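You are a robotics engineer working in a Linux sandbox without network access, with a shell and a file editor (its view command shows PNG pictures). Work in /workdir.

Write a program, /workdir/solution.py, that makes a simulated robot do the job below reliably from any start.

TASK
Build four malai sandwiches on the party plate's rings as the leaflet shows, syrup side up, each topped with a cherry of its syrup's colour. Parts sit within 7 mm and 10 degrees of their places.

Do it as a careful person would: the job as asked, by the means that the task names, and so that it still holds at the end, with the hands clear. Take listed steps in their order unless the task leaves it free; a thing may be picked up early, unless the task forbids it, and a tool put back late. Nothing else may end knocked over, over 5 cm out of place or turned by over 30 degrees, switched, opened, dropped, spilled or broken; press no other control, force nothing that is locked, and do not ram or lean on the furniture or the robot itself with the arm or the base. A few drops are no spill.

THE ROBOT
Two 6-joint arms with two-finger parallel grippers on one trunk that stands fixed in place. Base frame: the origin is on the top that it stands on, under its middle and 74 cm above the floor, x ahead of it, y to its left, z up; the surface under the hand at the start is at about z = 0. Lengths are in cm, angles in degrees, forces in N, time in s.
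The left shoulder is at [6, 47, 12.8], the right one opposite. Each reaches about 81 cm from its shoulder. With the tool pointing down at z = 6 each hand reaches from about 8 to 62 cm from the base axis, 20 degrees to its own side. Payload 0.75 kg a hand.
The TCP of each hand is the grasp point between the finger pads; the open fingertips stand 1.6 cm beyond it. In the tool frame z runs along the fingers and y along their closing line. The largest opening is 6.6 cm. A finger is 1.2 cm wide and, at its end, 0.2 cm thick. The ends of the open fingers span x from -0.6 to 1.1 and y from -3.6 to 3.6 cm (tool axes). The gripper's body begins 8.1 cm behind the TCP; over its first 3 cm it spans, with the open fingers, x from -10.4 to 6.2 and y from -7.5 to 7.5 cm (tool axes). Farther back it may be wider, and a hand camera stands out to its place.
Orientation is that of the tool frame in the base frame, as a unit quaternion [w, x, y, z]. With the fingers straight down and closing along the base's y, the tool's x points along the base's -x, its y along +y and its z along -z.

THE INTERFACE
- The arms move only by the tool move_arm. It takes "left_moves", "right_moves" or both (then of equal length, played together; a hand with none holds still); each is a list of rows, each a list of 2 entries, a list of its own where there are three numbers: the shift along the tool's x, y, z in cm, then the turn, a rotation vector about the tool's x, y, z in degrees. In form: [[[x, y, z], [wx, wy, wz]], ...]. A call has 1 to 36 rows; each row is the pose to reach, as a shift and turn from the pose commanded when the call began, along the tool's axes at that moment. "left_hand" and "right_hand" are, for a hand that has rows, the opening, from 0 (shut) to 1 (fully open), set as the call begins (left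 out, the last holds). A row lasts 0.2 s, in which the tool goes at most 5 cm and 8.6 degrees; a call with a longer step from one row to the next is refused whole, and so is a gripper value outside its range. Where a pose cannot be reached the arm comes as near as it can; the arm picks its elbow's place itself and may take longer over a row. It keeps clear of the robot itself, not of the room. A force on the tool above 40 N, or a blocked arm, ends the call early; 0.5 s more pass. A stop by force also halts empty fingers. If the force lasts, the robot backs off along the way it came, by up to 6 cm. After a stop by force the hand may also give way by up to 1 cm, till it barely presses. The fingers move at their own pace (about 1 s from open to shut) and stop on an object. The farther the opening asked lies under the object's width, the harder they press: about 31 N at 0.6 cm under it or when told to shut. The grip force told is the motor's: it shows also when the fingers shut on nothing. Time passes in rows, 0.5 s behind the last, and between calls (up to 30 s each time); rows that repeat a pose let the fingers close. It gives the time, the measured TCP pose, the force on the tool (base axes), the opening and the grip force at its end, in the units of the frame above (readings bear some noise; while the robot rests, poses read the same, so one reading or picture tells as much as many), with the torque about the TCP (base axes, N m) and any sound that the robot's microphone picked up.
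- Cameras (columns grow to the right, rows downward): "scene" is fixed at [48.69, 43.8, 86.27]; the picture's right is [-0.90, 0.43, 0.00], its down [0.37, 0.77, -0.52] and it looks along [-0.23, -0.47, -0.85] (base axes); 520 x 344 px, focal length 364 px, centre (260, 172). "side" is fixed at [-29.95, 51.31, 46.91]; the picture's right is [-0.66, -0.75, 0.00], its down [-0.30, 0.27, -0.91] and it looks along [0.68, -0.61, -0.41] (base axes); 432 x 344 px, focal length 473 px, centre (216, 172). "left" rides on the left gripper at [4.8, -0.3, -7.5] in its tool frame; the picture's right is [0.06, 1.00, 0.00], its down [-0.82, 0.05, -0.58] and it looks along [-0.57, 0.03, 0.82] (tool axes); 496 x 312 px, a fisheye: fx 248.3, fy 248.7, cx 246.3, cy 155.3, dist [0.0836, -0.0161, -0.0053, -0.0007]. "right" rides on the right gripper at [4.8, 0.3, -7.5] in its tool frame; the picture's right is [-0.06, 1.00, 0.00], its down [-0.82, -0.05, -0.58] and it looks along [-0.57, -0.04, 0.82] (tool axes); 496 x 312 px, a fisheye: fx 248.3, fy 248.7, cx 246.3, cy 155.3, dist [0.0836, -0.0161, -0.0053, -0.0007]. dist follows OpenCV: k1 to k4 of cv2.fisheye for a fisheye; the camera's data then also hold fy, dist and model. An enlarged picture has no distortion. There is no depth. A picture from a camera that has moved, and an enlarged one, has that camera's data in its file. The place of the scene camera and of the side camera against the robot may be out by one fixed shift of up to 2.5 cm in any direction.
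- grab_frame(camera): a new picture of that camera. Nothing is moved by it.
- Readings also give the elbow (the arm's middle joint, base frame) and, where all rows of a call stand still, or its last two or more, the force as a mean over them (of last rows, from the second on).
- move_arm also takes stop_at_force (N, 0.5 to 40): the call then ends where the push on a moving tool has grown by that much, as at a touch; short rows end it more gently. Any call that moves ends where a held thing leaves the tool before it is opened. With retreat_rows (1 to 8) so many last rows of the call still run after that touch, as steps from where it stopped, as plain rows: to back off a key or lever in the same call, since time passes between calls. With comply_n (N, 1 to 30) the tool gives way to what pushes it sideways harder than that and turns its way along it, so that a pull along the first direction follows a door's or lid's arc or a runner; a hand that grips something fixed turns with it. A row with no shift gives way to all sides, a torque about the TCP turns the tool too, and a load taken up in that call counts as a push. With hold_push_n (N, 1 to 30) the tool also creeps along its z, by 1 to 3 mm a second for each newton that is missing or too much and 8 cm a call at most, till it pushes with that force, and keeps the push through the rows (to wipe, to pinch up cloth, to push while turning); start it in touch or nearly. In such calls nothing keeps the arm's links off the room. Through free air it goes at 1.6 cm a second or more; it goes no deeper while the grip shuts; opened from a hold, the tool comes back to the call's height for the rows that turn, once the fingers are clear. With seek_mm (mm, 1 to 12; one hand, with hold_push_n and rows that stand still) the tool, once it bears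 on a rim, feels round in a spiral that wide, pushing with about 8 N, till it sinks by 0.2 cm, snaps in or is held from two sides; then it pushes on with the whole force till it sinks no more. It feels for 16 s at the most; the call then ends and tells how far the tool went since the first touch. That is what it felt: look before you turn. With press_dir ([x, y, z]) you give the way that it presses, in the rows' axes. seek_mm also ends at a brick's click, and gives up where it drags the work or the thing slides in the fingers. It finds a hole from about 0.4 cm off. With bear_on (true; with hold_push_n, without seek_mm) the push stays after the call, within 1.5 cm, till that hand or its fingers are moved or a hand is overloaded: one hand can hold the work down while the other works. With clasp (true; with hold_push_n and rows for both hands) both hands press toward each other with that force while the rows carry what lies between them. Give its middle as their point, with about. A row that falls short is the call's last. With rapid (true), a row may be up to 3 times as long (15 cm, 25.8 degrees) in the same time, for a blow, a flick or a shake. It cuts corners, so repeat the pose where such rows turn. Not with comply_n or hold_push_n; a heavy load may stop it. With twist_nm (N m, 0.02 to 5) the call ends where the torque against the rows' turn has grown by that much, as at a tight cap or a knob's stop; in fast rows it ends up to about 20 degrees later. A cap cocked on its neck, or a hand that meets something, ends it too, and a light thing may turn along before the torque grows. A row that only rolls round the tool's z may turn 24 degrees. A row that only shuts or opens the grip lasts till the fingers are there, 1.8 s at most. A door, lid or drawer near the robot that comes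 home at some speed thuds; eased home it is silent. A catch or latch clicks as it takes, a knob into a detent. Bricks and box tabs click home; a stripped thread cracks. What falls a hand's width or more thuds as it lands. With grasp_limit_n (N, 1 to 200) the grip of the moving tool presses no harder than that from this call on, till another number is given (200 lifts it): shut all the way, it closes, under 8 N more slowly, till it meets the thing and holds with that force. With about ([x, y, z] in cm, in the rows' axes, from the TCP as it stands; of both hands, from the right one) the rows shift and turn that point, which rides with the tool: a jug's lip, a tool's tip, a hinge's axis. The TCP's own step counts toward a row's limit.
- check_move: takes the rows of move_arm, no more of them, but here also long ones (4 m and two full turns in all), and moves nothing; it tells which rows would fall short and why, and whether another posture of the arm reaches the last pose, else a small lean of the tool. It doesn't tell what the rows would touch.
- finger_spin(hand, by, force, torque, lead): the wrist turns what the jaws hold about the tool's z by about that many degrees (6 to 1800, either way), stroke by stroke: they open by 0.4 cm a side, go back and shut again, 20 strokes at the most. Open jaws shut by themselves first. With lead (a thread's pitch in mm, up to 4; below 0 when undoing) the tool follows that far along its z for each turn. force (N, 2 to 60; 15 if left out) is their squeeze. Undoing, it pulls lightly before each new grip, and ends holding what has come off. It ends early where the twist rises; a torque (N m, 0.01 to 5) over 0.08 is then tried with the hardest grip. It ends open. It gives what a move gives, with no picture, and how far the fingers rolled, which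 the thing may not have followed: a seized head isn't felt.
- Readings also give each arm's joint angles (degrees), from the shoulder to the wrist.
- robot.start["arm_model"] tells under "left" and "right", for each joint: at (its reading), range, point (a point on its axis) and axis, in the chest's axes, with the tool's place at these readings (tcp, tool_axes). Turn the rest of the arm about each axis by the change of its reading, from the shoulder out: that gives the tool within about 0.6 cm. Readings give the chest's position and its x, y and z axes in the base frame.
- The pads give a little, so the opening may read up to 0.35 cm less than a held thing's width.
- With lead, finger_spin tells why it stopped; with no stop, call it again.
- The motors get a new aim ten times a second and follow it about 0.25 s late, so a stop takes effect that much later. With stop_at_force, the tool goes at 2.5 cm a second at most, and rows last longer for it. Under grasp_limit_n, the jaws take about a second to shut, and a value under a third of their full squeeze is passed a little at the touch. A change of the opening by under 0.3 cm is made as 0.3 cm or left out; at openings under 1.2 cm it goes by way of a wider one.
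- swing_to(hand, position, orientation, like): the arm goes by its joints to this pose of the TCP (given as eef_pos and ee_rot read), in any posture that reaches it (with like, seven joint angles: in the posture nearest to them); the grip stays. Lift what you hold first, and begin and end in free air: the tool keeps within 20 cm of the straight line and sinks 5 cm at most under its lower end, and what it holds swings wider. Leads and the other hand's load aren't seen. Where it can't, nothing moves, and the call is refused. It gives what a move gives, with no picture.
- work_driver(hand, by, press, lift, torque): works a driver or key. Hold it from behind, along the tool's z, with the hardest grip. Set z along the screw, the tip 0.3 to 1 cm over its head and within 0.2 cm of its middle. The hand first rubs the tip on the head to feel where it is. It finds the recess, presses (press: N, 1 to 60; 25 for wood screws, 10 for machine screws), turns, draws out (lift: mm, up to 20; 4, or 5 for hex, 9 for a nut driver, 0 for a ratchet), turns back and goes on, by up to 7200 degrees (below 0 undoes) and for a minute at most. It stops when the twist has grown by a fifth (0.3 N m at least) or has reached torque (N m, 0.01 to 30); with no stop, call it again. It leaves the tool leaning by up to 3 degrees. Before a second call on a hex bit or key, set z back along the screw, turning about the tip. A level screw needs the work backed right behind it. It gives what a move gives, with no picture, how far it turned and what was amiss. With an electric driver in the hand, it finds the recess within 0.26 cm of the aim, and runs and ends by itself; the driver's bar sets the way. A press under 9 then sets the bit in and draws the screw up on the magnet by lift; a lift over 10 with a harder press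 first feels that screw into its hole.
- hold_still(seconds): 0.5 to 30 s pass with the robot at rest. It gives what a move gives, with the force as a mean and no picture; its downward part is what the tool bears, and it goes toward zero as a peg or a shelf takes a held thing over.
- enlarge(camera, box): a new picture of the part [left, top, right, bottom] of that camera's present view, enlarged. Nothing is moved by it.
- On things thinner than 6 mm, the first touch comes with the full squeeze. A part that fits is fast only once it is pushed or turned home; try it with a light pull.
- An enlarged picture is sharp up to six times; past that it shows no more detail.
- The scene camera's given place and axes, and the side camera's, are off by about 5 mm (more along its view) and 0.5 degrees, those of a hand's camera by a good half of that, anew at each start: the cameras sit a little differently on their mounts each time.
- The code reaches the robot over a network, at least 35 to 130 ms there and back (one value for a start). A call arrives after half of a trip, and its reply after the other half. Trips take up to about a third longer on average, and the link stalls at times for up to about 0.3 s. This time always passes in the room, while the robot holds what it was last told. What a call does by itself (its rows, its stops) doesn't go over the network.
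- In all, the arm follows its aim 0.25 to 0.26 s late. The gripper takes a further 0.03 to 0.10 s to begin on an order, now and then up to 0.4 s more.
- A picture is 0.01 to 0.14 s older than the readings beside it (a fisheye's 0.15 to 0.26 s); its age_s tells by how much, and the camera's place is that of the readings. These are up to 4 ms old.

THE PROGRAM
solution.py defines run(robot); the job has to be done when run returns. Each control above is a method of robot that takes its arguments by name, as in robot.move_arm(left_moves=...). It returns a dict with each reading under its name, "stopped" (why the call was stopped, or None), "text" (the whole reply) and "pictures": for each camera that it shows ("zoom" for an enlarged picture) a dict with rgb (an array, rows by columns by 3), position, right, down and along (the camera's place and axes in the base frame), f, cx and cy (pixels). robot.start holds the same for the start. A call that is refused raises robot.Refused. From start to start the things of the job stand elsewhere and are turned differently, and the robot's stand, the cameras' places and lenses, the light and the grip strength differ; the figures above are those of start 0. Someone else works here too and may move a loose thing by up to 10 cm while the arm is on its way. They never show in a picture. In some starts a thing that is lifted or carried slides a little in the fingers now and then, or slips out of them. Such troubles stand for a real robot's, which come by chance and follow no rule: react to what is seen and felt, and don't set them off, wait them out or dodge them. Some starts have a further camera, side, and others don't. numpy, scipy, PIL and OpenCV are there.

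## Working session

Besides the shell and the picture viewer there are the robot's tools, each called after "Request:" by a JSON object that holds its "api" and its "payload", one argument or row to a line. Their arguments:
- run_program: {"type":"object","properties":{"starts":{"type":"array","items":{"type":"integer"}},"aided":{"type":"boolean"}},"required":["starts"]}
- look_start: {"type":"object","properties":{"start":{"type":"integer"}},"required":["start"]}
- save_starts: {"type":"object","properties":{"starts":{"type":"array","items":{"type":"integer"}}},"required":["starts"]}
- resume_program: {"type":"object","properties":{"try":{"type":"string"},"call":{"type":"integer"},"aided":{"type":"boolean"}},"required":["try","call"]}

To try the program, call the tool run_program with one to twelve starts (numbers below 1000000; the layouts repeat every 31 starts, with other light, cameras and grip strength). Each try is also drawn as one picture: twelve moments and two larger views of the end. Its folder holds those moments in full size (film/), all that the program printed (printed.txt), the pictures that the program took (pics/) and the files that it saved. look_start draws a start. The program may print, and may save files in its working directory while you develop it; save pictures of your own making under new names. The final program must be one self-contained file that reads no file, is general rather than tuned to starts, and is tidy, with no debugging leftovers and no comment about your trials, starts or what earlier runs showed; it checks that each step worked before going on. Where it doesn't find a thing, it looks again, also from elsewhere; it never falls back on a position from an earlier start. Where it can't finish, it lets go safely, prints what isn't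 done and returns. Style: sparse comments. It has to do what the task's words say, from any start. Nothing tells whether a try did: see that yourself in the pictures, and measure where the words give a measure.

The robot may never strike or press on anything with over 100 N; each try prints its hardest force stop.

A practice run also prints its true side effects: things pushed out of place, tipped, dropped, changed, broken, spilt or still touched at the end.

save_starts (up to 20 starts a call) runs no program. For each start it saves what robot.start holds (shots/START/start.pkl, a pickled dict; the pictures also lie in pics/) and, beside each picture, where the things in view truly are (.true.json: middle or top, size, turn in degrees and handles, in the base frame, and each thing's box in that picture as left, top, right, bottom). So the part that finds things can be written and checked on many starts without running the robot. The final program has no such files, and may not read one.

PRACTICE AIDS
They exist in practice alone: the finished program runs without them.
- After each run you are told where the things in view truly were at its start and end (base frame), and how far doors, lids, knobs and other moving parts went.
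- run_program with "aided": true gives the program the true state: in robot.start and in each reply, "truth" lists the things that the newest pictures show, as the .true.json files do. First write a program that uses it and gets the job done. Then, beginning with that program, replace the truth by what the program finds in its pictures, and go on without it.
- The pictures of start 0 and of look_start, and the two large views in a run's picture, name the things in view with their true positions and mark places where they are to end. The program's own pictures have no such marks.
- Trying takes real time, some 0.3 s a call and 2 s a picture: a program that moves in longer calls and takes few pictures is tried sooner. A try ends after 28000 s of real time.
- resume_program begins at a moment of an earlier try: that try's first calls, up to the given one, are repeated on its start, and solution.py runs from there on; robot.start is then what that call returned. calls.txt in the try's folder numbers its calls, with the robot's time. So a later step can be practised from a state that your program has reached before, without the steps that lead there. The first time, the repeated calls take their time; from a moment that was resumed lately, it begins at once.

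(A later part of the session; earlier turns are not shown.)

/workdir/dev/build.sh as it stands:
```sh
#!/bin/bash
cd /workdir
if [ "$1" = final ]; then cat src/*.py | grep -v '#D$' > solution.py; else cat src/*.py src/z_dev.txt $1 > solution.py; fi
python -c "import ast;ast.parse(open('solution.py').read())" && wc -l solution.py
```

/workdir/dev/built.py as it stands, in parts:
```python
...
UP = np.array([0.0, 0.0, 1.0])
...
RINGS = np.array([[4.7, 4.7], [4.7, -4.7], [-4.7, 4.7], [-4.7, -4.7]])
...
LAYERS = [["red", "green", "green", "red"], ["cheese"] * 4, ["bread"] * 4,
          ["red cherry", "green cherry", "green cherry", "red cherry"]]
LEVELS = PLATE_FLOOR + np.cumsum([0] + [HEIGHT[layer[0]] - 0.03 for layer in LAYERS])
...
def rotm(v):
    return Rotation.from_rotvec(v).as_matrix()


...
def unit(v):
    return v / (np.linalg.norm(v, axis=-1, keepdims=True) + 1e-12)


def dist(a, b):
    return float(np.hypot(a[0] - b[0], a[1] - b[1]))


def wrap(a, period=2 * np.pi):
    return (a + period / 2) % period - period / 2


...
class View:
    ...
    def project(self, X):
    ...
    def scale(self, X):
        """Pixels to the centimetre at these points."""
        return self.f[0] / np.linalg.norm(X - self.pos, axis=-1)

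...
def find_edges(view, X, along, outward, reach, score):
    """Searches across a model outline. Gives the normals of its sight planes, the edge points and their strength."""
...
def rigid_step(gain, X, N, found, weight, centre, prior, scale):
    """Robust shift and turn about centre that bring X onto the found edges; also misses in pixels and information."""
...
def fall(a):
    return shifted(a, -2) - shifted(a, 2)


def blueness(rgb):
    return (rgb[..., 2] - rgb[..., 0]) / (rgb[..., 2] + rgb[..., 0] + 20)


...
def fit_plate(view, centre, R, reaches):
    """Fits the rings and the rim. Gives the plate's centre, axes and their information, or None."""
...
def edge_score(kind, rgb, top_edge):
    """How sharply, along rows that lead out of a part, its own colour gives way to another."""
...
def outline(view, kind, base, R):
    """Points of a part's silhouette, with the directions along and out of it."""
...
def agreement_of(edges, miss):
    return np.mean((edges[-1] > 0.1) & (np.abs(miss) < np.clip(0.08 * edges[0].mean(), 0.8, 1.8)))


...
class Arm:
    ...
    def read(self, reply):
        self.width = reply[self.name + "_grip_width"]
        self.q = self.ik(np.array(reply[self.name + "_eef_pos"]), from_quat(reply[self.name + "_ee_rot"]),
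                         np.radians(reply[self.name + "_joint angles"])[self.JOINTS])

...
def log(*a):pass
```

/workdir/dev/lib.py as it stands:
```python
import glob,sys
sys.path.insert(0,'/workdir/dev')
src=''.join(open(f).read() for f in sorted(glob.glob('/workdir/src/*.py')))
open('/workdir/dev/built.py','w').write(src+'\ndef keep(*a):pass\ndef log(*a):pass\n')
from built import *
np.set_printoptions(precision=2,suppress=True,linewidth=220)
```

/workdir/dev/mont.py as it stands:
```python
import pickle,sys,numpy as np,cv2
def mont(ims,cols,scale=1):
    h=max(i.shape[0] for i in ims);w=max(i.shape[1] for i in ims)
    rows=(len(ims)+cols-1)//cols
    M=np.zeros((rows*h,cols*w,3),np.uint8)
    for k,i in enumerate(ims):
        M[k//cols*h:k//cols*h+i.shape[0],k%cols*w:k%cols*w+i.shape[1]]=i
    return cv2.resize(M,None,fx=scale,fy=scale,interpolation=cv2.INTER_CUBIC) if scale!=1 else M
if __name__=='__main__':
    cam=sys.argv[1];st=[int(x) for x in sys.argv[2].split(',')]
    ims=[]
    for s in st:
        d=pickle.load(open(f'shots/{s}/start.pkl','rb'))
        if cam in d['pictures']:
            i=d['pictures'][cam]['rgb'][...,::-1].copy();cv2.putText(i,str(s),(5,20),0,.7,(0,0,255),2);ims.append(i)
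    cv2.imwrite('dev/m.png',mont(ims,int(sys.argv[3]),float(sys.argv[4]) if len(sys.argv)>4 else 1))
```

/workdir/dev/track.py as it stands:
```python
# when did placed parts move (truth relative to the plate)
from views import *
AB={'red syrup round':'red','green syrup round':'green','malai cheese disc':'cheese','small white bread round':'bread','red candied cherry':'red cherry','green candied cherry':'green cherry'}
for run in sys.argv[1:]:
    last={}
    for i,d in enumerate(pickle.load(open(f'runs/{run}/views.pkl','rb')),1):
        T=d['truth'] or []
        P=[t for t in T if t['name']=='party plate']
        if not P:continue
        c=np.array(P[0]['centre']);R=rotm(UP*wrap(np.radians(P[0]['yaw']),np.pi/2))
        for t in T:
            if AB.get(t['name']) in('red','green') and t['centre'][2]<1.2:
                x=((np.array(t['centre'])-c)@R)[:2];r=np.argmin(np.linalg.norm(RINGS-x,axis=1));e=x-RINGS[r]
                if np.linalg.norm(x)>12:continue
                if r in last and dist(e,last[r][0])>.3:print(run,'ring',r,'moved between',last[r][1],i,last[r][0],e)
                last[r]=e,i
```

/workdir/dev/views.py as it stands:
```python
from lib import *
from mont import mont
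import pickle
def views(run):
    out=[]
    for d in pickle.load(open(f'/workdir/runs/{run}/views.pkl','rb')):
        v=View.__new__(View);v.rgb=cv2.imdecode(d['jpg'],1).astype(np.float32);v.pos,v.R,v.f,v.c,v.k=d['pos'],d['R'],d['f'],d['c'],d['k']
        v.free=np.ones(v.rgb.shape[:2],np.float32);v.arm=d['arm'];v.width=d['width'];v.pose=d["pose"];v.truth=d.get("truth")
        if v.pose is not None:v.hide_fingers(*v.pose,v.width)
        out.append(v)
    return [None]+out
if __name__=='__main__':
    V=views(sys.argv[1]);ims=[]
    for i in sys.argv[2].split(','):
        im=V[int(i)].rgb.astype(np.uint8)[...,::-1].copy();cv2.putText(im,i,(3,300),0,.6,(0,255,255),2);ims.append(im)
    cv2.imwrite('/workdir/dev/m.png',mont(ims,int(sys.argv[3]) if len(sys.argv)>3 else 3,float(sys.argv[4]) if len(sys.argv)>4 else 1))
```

```bash
cd /workdir; python dev/end.py 020; python dev/track.py $(ls runs | grep ^020_); for d in runs/020_*; do echo $d drops $(grep -c DROP $d/log.txt) search $(grep -c search $d/log.txt); grep -E "blocked" $d/log.txt | grep -v "test drop" | cut -c1-140; grep "DROP.*cherry" $d/log.txt | sed 's/at .*rel plate/rel/' | cut -c1-140; done
```

```text
020_start24 max err by layer [0.28 0.19 0.2  0.19] missing 1 tilt [0. 0. 0. 0.] plate moved 0.1 
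020_start26 max err by layer [0.26 0.27 0.2  0.14] missing 1 tilt [  0.   0.   0. 180.] plate moved 0.1 
020_start27 max err by layer [0.42 0.28 0.22 0.22] missing 1 tilt [ 0.  0.  0. 97.] plate moved 0.1 BAD
020_start29 max err by layer [0.22 0.54 0.2  0.22] missing 1 tilt [  0.   0.   0. 125.] plate moved 0.5 BAD
020_start3 max err by layer [0.31 0.1  0.3  0.13] missing 1 tilt [  0.   0.   0. 125.] plate moved 0.0 BAD
020_start4 max err by layer [0.21 0.29 0.2  0.23] missing 1 tilt [0. 0. 0. 0.] plate moved 0.0 
020_start26 ring 2 moved between 44 54 [ 1.4  -2.64] [-0.12  0.13]
020_start4 ring 1 moved between 36 38 [-0.43  2.97] [ 0.03 -0.01]
runs/020_start24 drops 8 search 0
[129] DROP green cherry rel [-3.84  6.31] [3, 3, 3, 3] ([34.0, -0.6, 1.3], 0)
[144] DROP green cherry rel [  0.51 -11.49] [4, 3, 4, 3] ([28.4, -3.8, 4.5], 0)
runs/020_start26 drops 12 search 1
[155] DROP red cherry rel [-5.17 17.78] [3, 4, 3, 3] ([30.2, 10.6, 1.2], 0)
[160] DROP red cherry rel [-2.39 -9.04] [3, 4, 3, 3] ([32.8, -15.9, 1.3], 0)
[177] DROP green cherry rel [-1.98  9.24] [4, 4, 3, 4] ([34.4, -6.7, 1.4], 161)
runs/020_start27 drops 9 search 0
[125] DROP red cherry rel [-3.58 -7.4 ] [3, 3, 3, 3] ([30.8, -12.0, 1.3], 0)
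[140] DROP green cherry rel [  1.5  -10.01] [4, 3, 3, 4] ([38.5, 14.9, 1.2], 0)
[151] DROP green cherry rel [-3.36  6.42] [4, 4, 3, 4] ([30.6, 0.4, 4.7], 80)
runs/020_start29 drops 5 search 1
[174] DROP red cherry rel [-1.79 15.14] [3, 4, 4, 4] ([31.5, 12.0, 1.0], 125)
runs/020_start3 drops 8 search 0
[122] DROP red cherry rel [2.68 9.31] [3, 3, 3, 3] ([34.3, -5.0, 1.5], 125)
[133] DROP green cherry rel [ 3.   17.21] [4, 3, 3, 3] ([36.0, 6.8, 0.8], 0)
[142] DROP green cherry rel [  1.73 -10.16] [4, 3, 3, 4] ([36.0, 6.8, 0.8], 0)
runs/020_start4 drops 10 search 0
[56] blocked n_hand     raise Blocked("the part left the fingers") <run_path>.Blocked: the part left the fingers 
[182] DROP red cherry rel [-3.81 -5.75] [4, 3, 3, 3] ([29.9, -14.1, 4.5], 0)
[198] DROP green cherry rel [  1.5  -10.34] [4, 3, 4, 4] ([29.3, -2.9, 4.5], 0)
```

```bash
cd /workdir; cat > dev/crop2.py <<'E'
# near crops of tilted cherries
from views import *
ims=[]
for run in sys.argv[1:]:
    V=views(run);got=[]
    for i,v in enumerate(V):
        if not v or not v.truth:continue
        for t in v.truth:
            if 'cherry' in t['name'] and 20<t['tilt']<179.9 or ('cherry' in t['name'] and t['tilt']>179):
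                c=np.array(t['centre']);d=np.linalg.norm(c-v.pos);u=v.project(c)
                if d<17 and 30<u[0]<466 and 30<u[1]<280 and v.free[int(u[1]),int(u[0])]:got.append((i,v,c,t,d))
    for i,v,c,t,d in [got[j] for j in np.linspace(0,len(got)-1,6).astype(int)]:
        u=v.project(c);n=int(4*248/d)
        im=cv2.resize(cv2.getRectSubPix(v.rgb,(n,n),(float(u[0]),float(u[1]))),(240,240),interpolation=cv2.INTER_CUBIC).clip(0,255).astype(np.uint8)[...,::-1].copy()
        cv2.putText(im,'%d t%d z%.1f'%(i,t['tilt'],c[2]),(3,20),0,.6,(0,255,255),2);ims.append(im)
    print(got[0][3])
cv2.imwrite('/workdir/dev/m.png',mont(ims,6,1))
E
python dev/crop2.py 020_start3 020_start27 020_start29 020_start26
```

```text
{'name': 'red candied cherry', 'centre': [34.3, -5.0, 1.5], 'size': [2.0, 2.0, 1.6], 'yaw': -7.0, 'tilt': 125, 'foot_top_z': [0.0, 3.0]}
{'name': 'green candied cherry', 'centre': [30.6, 0.4, 4.7], 'size': [2.0, 2.0, 1.6], 'yaw': -69.0, 'tilt': 80, 'foot_top_z': [3.3, 6.1]}
{'name': 'red candied cherry', 'centre': [31.5, 12.0, 1.0], 'size': [2.0, 2.0, 1.6], 'yaw': 52.0, 'tilt': 125, 'foot_top_z': [-0.6, 2.5]}
{'name': 'green candied cherry', 'centre': [34.5, -6.8, 1.3], 'size': [2.0, 2.0, 1.6], 'yaw': -28.0, 'tilt': 180, 'foot_top_z': [0.5, 2.1]}
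```

View /workdir/dev/m.png

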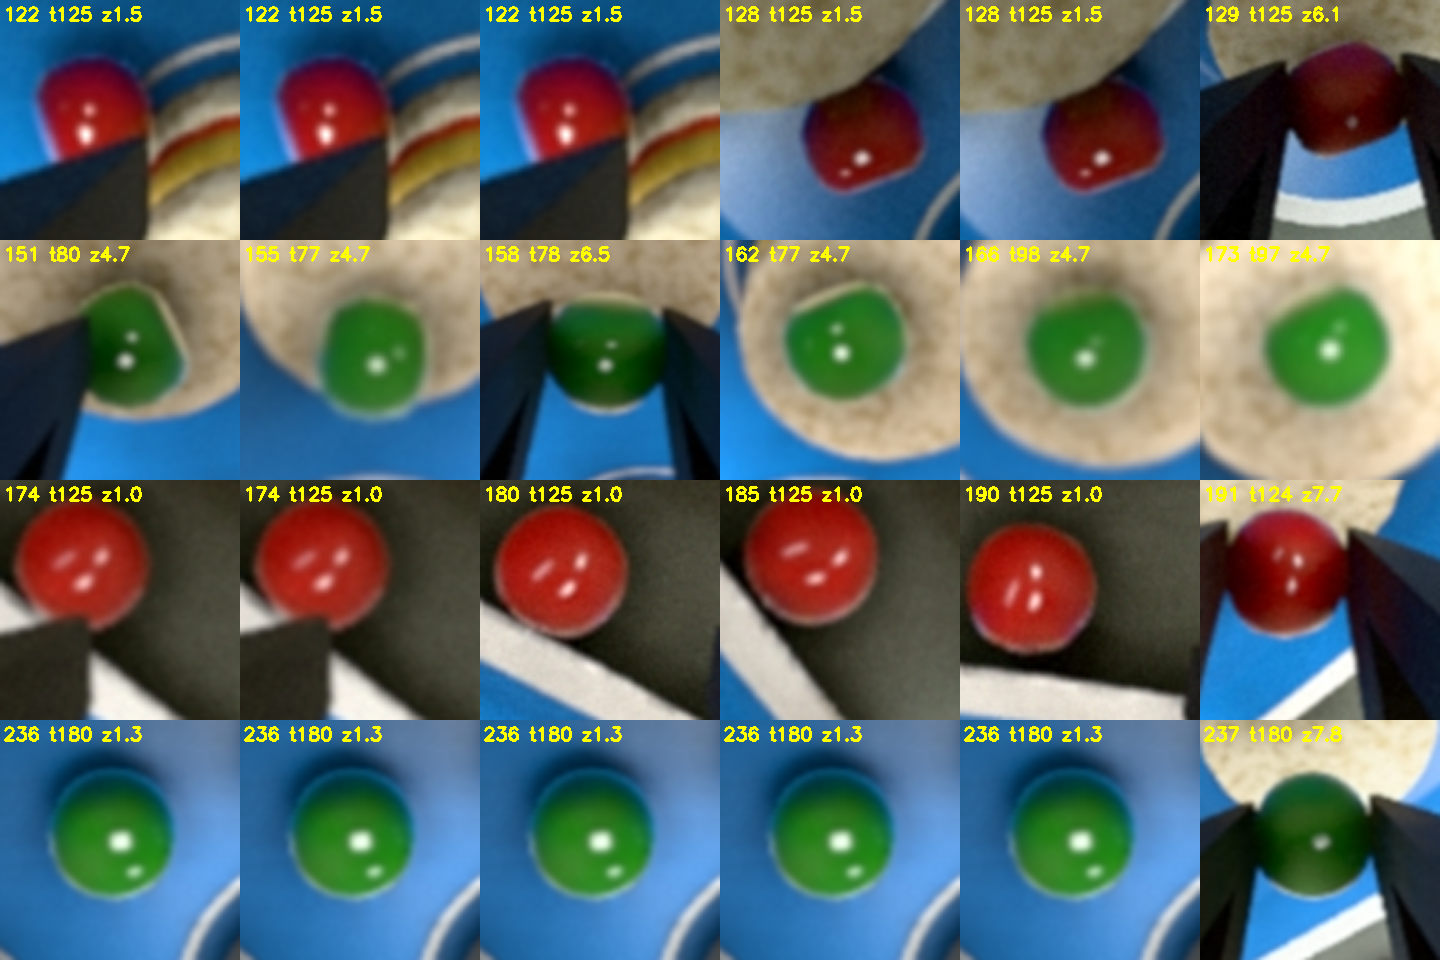

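```bash
cd /workdir; ls runs/019_start11/film | head -30 | tr '\n' ' '; cat dev/lib.py; cat > dev/foot.py <<'E'
from views import *
import re,glob
def fit_foot(view, base, R):
    start=base
    for near in (1.3,0.8,0.5,0.3,0.2):
        X,along,out=outline(view,'bread',base,R)
        used=(unit(X-view.pos)*out).sum(1)<-0.05
        X,along,out=X[used],along[used],out[used]
        if len(X)<5:return base,0
        N,found,st=find_edges(view,X,along,out,max(2,int(near*view.scale(base)+.5)),SCORE)
        edges=view.scale(X),X,N,found,np.clip(st/(np.percentile(st,40)+3),0,1)**2*(st>3)
        x,miss,_=rigid_step(*edges,base,(start-base,np.array([2,2,.02])),max(1.2,near*view.scale(base)/3))
        base=base+x
    return base,agreement_of(edges,miss)
def SCORE(rgb,_):
    b=blueness(rgb)
    return -200*fall(b)
if __name__=='__main__':
  E=[];ims=[]
  for d in sys.argv[1:]:
    V=views(d);L=open(f'/workdir/runs/{d}/log.txt').read()
    for i,k,r in sorted({(int(a),b,int(c)) for a,b,c in re.findall(r'\[(\d+)\]   check (cheese|bread|\w+ cherry) (\d)',L)}):
        v=V[i];P=[t for t in v.truth if t['name']=='party plate']
        if not P:continue
        P=P[0];c0=np.r_[P['centre'][:2],0];R0=rotm(UP*wrap(np.radians(P['yaw']),np.pi/2));f=fit_plate(v,c0,R0,(24,12,6,3,2))
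        if not f:continue
        c,R,_=f;ring=c0+R0@[*RINGS[r],0]
        T=[t['centre'] for t in v.truth if 'syrup' in t['name'] and dist(t['centre'],ring)<2]
        if not T:continue
        b0=c+R@[*RINGS[r],LEVELS[0]];b,a=fit_foot(v,b0,R);e=(b-b0)[:2]-(np.array(T[0])-ring)[:2]
        w=unit((b0-v.pos)[:2]);E.append((e@w,e@[-w[1],w[0]],a,dist(T[0],ring)))
        if np.hypot(*e)>.35 or dist(T[0],ring)>.6:
            print(d,i,k,r,'err',np.round(E[-1],2))
            if len(ims)<12:
                u=v.project(b0+UP).astype(int);S=3
                im=cv2.resize(cv2.getRectSubPix(v.rgb,(120,120),(float(u[0]),float(u[1]))),None,fx=S,fy=S,interpolation=cv2.INTER_CUBIC).clip(0,255).astype(np.uint8)[...,::-1].copy()
                for x in v.project(outline(v,'bread',b,R)[0]):cv2.circle(im,tuple(((x-u+60)*S).astype(int).tolist()),1,(0,0,255),-1)
                ims.append(im)
  E=np.array(E);print(len(E),'mean',E.mean(0).round(2),'sd',E.std(0).round(2),'agree pct',np.percentile(E[:,2],[1,10,50]).round(2))
  if ims:cv2.imwrite('/workdir/dev/m.png',mont(ims,4,1))
E
cd dev; python foot.py $(ls ../runs | grep -E "^01[79]_") | tail -50
```

```text
00_0s.png 01_29s.png 02_56s.png 03_88s.png 04_114s.png 05_145s.png 06_179s.png 07_227s.png 08_282s.png 09_374s.png 10_461s.png 11_543s.png import glob,sys
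sys.path.insert(0,'/workdir/dev')
src=''.join(open(f).read() for f in sorted(glob.glob('/workdir/src/*.py')))
open('/workdir/dev/built.py','w').write(src+'\ndef keep(*a):pass\ndef log(*a):pass\n')
from built import *
np.set_printoptions(precision=2,suppress=True,linewidth=220)
017_start9 69 bread 2 err [-0.57  0.43  0.5   0.09]
017_start9 81 bread 0 err [0.74 0.02 0.92 0.37]
017_start9 85 bread 1 err [-0.53 -0.33  0.59  0.22]
017_start9 86 bread 0 err [ 0.2  -0.36  0.5   0.37]
017_start9 87 bread 1 err [-0.54 -0.3   0.55  0.22]
017_start9 97 green cherry 2 err [-0.56  0.43  0.55  0.09]
017_start9 101 red cherry 0 err [0.73 0.01 0.92 0.37]
017_start9 105 green cherry 1 err [-0.54 -0.32  0.55  0.22]
017_start9 106 red cherry 0 err [ 0.15 -0.33  0.58  0.37]
017_start9 107 green cherry 1 err [-0.53 -0.32  0.55  0.22]
019_start15 69 bread 2 err [-0.73  0.16  0.68  0.08]
019_start15 73 bread 2 err [-0.58  0.45  0.5   0.08]
019_start15 97 green cherry 2 err [-0.77  0.01  0.74  0.08]
019_start15 107 green cherry 1 err [-0.64 -0.32  0.62  0.22]
019_start15 108 green cherry 2 err [-0.75  0.11  0.68  0.08]
019_start15 109 red cherry 3 err [-0.66 -0.33  0.58  0.18]
019_start17 72 bread 2 err [-0.71 -0.04  0.7   0.16]
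019_start17 81 bread 0 err [-0.63  0.27  0.58  0.2 ]
019_start17 82 bread 0 err [ 0.28 -0.36  0.35  0.2 ]
019_start17 83 bread 1 err [-0.65  0.01  0.6   0.27]
019_start17 84 bread 2 err [-0.71 -0.08  0.68  0.16]
019_start17 85 bread 3 err [-0.58  0.21  0.58  0.26]
019_start17 93 green cherry 2 err [-0.71 -0.07  0.68  0.16]
019_start17 97 red cherry 0 err [-0.59  0.31  0.58  0.2 ]
019_start18 68 bread 2 err [-0.59  0.17  0.68  0.3 ]
019_start18 94 red cherry 0 err [-0.23  0.29  0.38  0.44]
019_start18 98 green cherry 2 err [-0.59  0.17  0.68  0.3 ]
019_start19 56 cheese 1 err [-0.53 -0.4   0.62  0.2 ]
019_start19 62 cheese 1 err [-0.52 -0.41  0.62  0.2 ]
019_start19 80 bread 1 err [-0.5  -0.43  0.62  0.2 ]
019_start19 82 bread 1 err [-0.52 -0.4   0.57  0.2 ]
019_start19 88 green cherry 1 err [-0.52 -0.43  0.62  0.2 ]
019_start19 96 green cherry 2 err [-0.51 -0.35  0.55  0.18]
019_start19 102 green cherry 1 err [-0.5  -0.43  0.57  0.2 ]
019_start20 71 bread 2 err [-0.6  -0.11  0.7   0.28]
019_start20 106 green cherry 2 err [-0.61 -0.12  0.7   0.28]
019_start20 120 green cherry 1 err [-0.62 -0.27  0.54  0.24]
019_start20 121 green cherry 2 err [-0.61 -0.17  0.65  0.28]
019_start22 48 cheese 0 err [ 0.39 -0.24  0.48  0.1 ]
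019_start22 63 cheese 0 err [ 0.41 -0.19  0.54  0.1 ]
019_start22 70 bread 2 err [-0.56 -0.04  0.74  0.3 ]
019_start22 78 bread 0 err [-0.65 -0.35  0.59  0.1 ]
019_start22 83 bread 0 err [ 0.37 -0.24  0.48  0.1 ]
019_start22 94 green cherry 2 err [-0.57 -0.11  0.72  0.3 ]
019_start22 102 red cherry 0 err [-0.66 -0.36  0.55  0.1 ]
019_start22 103 red cherry 0 err [-0.65 -0.38  0.55  0.1 ]
019_start22 104 green cherry 1 err [-0.68 -0.22  0.58  0.28]
019_start22 105 green cherry 2 err [-0.57 -0.09  0.72  0.3 ]
019_start22 106 red cherry 3 err [-0.61 -0.35  0.6   0.22]
394 mean [-0.08 -0.07  0.89  0.2 ] sd [0.26 0.18 0.18 0.15] agree pct [0.4  0.57 1.  ]
```

```bash
cd /workdir/dev; sed -i 's/    b=blueness(rgb)/    b=cv2.morphologyEx(blueness(rgb),cv2.MORPH_CLOSE,np.ones((1,13)))/' foot.py; python foot.py $(ls ../runs | grep -E "^(01[579]|020)_") | tail -40
```

```text
017_start7 93 bread 3 err [-0.02  0.    0.85  1.04]
017_start7 101 red cherry 3 err [-0.23 -1.11  0.67  1.04]
017_start7 109 green cherry 1 err [ 0.03 -0.07  0.57  0.89]
017_start7 111 green cherry 1 err [ 0.13 -0.28  0.74  0.89]
017_start7 113 red cherry 3 err [-0.28 -1.04  0.67  1.04]
017_start9 81 bread 0 err [-0.47  0.32  0.64  0.37]
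017_start9 101 red cherry 0 err [-0.48  0.31  0.6   0.37]
019_start15 107 green cherry 1 err [-0.61 -0.41  0.54  0.22]
019_start17 83 bread 1 err [-0.65 -0.07  0.56  0.27]
019_start17 97 red cherry 0 err [-0.64  0.33  0.57  0.2 ]
019_start18 68 bread 2 err [-0.42 -0.3   0.55  0.3 ]
019_start18 98 green cherry 2 err [-0.44 -0.31  0.53  0.3 ]
019_start19 88 green cherry 1 err [-0.52 -0.47  0.58  0.2 ]
019_start19 102 green cherry 1 err [-0.46 -0.52  0.52  0.2 ]
019_start20 71 bread 2 err [-0.47  0.34  0.5   0.28]
019_start20 106 green cherry 2 err [-0.4   0.4   0.45  0.28]
019_start20 121 green cherry 2 err [-0.45  0.39  0.5   0.28]
019_start22 70 bread 2 err [-0.57 -0.06  0.68  0.3 ]
019_start22 94 green cherry 2 err [-0.56 -0.07  0.72  0.3 ]
019_start22 104 green cherry 1 err [-0.68 -0.29  0.59  0.28]
019_start22 105 green cherry 2 err [-0.57 -0.06  0.78  0.3 ]
019_start22 106 red cherry 3 err [-0.61 -0.37  0.64  0.22]
020_start24 116 bread 0 err [-0.58 -0.42  0.58  0.25]
020_start24 122 bread 2 err [-0.48 -0.32  0.45  0.28]
020_start24 125 bread 2 err [-0.45 -0.33  0.5   0.28]
020_start24 126 bread 3 err [-0.62 -0.38  0.58  0.26]
020_start24 137 green cherry 2 err [-0.49 -0.3   0.5   0.28]
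020_start24 141 red cherry 0 err [-0.59 -0.42  0.52  0.25]
020_start26 168 red cherry 3 err [-0.34 -0.47  0.42  0.26]
020_start27 120 bread 1 err [-0.72 -0.36  0.5   0.2 ]
020_start27 122 bread 3 err [-0.42 -0.23  0.58  0.42]
020_start27 171 green cherry 1 err [-0.71 -0.37  0.5   0.2 ]
020_start27 173 red cherry 3 err [-0.47 -0.24  0.65  0.42]
020_start29 126 cheese 1 err [-0.67  0.19  0.5   0.23]
020_start29 194 green cherry 1 err [-0.65  0.38  0.58  0.22]
020_start3 92 bread 2 err [-0.38 -0.18  0.5   0.39]
020_start3 156 green cherry 2 err [-0.55 -0.03  0.58  0.31]
020_start3 159 green cherry 2 err [-0.53 -0.07  0.58  0.31]
020_start3 160 red cherry 3 err [-0.71 -0.36  0.58  0.2 ]
665 mean [-0.05 -0.05  0.95  0.2 ] sd [0.15 0.13 0.12 0.13] agree pct [0.5  0.83 1.  ]
```

View /workdir/dev/m.png

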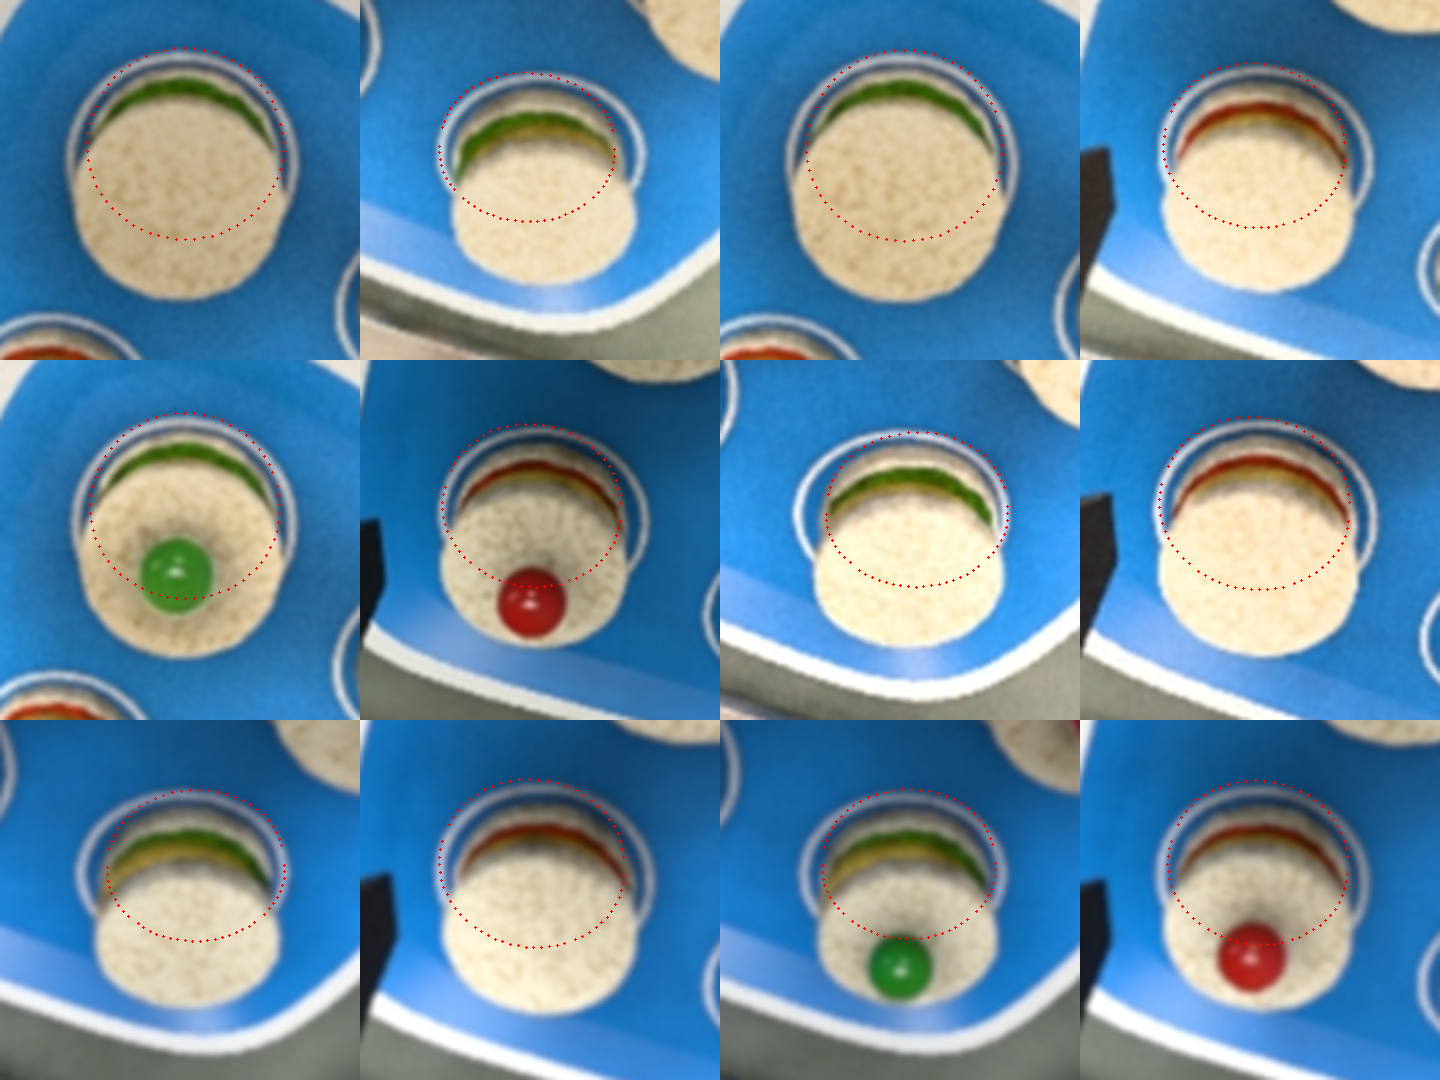

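```bash
cd /workdir/dev; python - <<'E'
s=open('foot.py').read()
s=s.replace("def fit_foot(view, base, R):","def fit_foot(view, kind, base, R):").replace("outline(view,'bread',base,R)","outline(view,kind,base,R)").replace(",SCORE)",",lambda rgb,_:edge_score(kind,rgb,0))")
s=s.replace("fit_foot(v,b0,R)","fit_foot(v,LAYERS[0][r],b0,R)").replace("outline(v,'bread',b,R)","outline(v,LAYERS[0][r],b,R)").replace("<-0.05","<-0.1")
open('foot.py','w').write(s)
E
python foot.py $(ls ../runs | grep -E "^(01[5679]|020)_") | tail -42
```

```text
017_start6 88 red cherry 3 err [ 0.31 -0.36  0.58  0.26]
017_start6 100 red cherry 3 err [ 0.29 -0.27  0.53  0.26]
017_start7 69 cheese 3 err [-0.28  0.04  0.58  1.04]
017_start7 73 cheese 3 err [-0.27  0.03  0.61  1.04]
017_start7 77 bread 3 err [-0.54 -0.57  0.33  1.04]
017_start7 81 bread 1 err [ 0.03 -0.09  0.81  0.89]
017_start7 91 bread 1 err [0.09 0.05 0.8  0.89]
017_start7 93 bread 3 err [0.11 0.01 1.   1.04]
017_start7 101 red cherry 3 err [-0.43 -0.76  0.5   1.04]
017_start7 109 green cherry 1 err [-0.01 -0.12  0.86  0.89]
017_start7 111 green cherry 1 err [-0.01 -0.14  0.9   0.89]
017_start7 113 red cherry 3 err [-0.42 -0.92  0.72  1.04]
017_start8 77 bread 0 err [0.34 0.12 0.33 0.14]
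017_start9 53 cheese 0 err [-0.25 -0.29  0.71  0.37]
017_start9 62 cheese 0 err [-0.25 -0.29  0.71  0.37]
019_start11 48 cheese 3 err [0.74 0.3  0.15 0.22]
019_start11 60 cheese 3 err [0.56 0.11 0.16 0.22]
019_start11 84 red cherry 3 err [1.05 2.07 0.11 0.22]
019_start14 67 cheese 0 err [ 0.16 -0.69  0.13  0.11]
019_start14 82 bread 3 err [ 0.2  -0.35  0.42  0.19]
019_start14 107 red cherry 0 err [ 0.47 -0.11  0.75  0.11]
019_start18 56 cheese 3 err [ 0.51 -0.09  0.11  0.08]
019_start18 115 red cherry 3 err [ 0.26 -0.45  0.18  0.08]
019_start19 52 cheese 0 err [ 0.37 -0.56  0.21  0.16]
019_start19 81 bread 0 err [ 0.49 -0.19  0.54  0.16]
019_start19 101 red cherry 0 err [ 0.38 -0.3   0.5   0.16]
019_start20 56 cheese 3 err [-0.34 -0.14  0.88  0.16]
019_start20 60 cheese 3 err [-0.34 -0.17  0.94  0.16]
019_start20 66 bread 3 err [-0.07  0.4   0.33  0.16]
019_start22 86 bread 3 err [ 0.17 -0.34  0.59  0.22]
019_start22 90 red cherry 3 err [ 0.16 -0.34  0.71  0.22]
020_start24 159 green cherry 2 err [-0.32 -0.16  0.77  0.28]
020_start29 74 cheese 1 err [ 0.2  -0.35  0.95  0.28]
020_start29 78 cheese 3 err [ 0.3  -0.26  0.17  0.12]
020_start29 126 cheese 1 err [ 0.02 -0.36  0.96  0.23]
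020_start29 156 bread 0 err [ 0.43 -0.39  0.25  0.08]
020_start3 77 cheese 3 err [0.89 0.73 0.16 0.2 ]
020_start3 81 cheese 3 err [0.98 0.55 0.2  0.2 ]
020_start3 119 bread 3 err [ 0.65 -0.12  0.06  0.2 ]
020_start4 172 bread 0 err [0.45 0.21 0.38 0.19]
020_start4 211 red cherry 0 err [0.44 0.21 0.25 0.19]
752 mean [-0.   -0.02  0.71  0.21] sd [0.22 0.2  0.25 0.15] agree pct [0.03 0.36 0.76]
```

```bash
cd /workdir; dev/build.sh; rm -rf dev/src_v3; cp -r src dev/src_v3
```

```text
1283 solution.py
```

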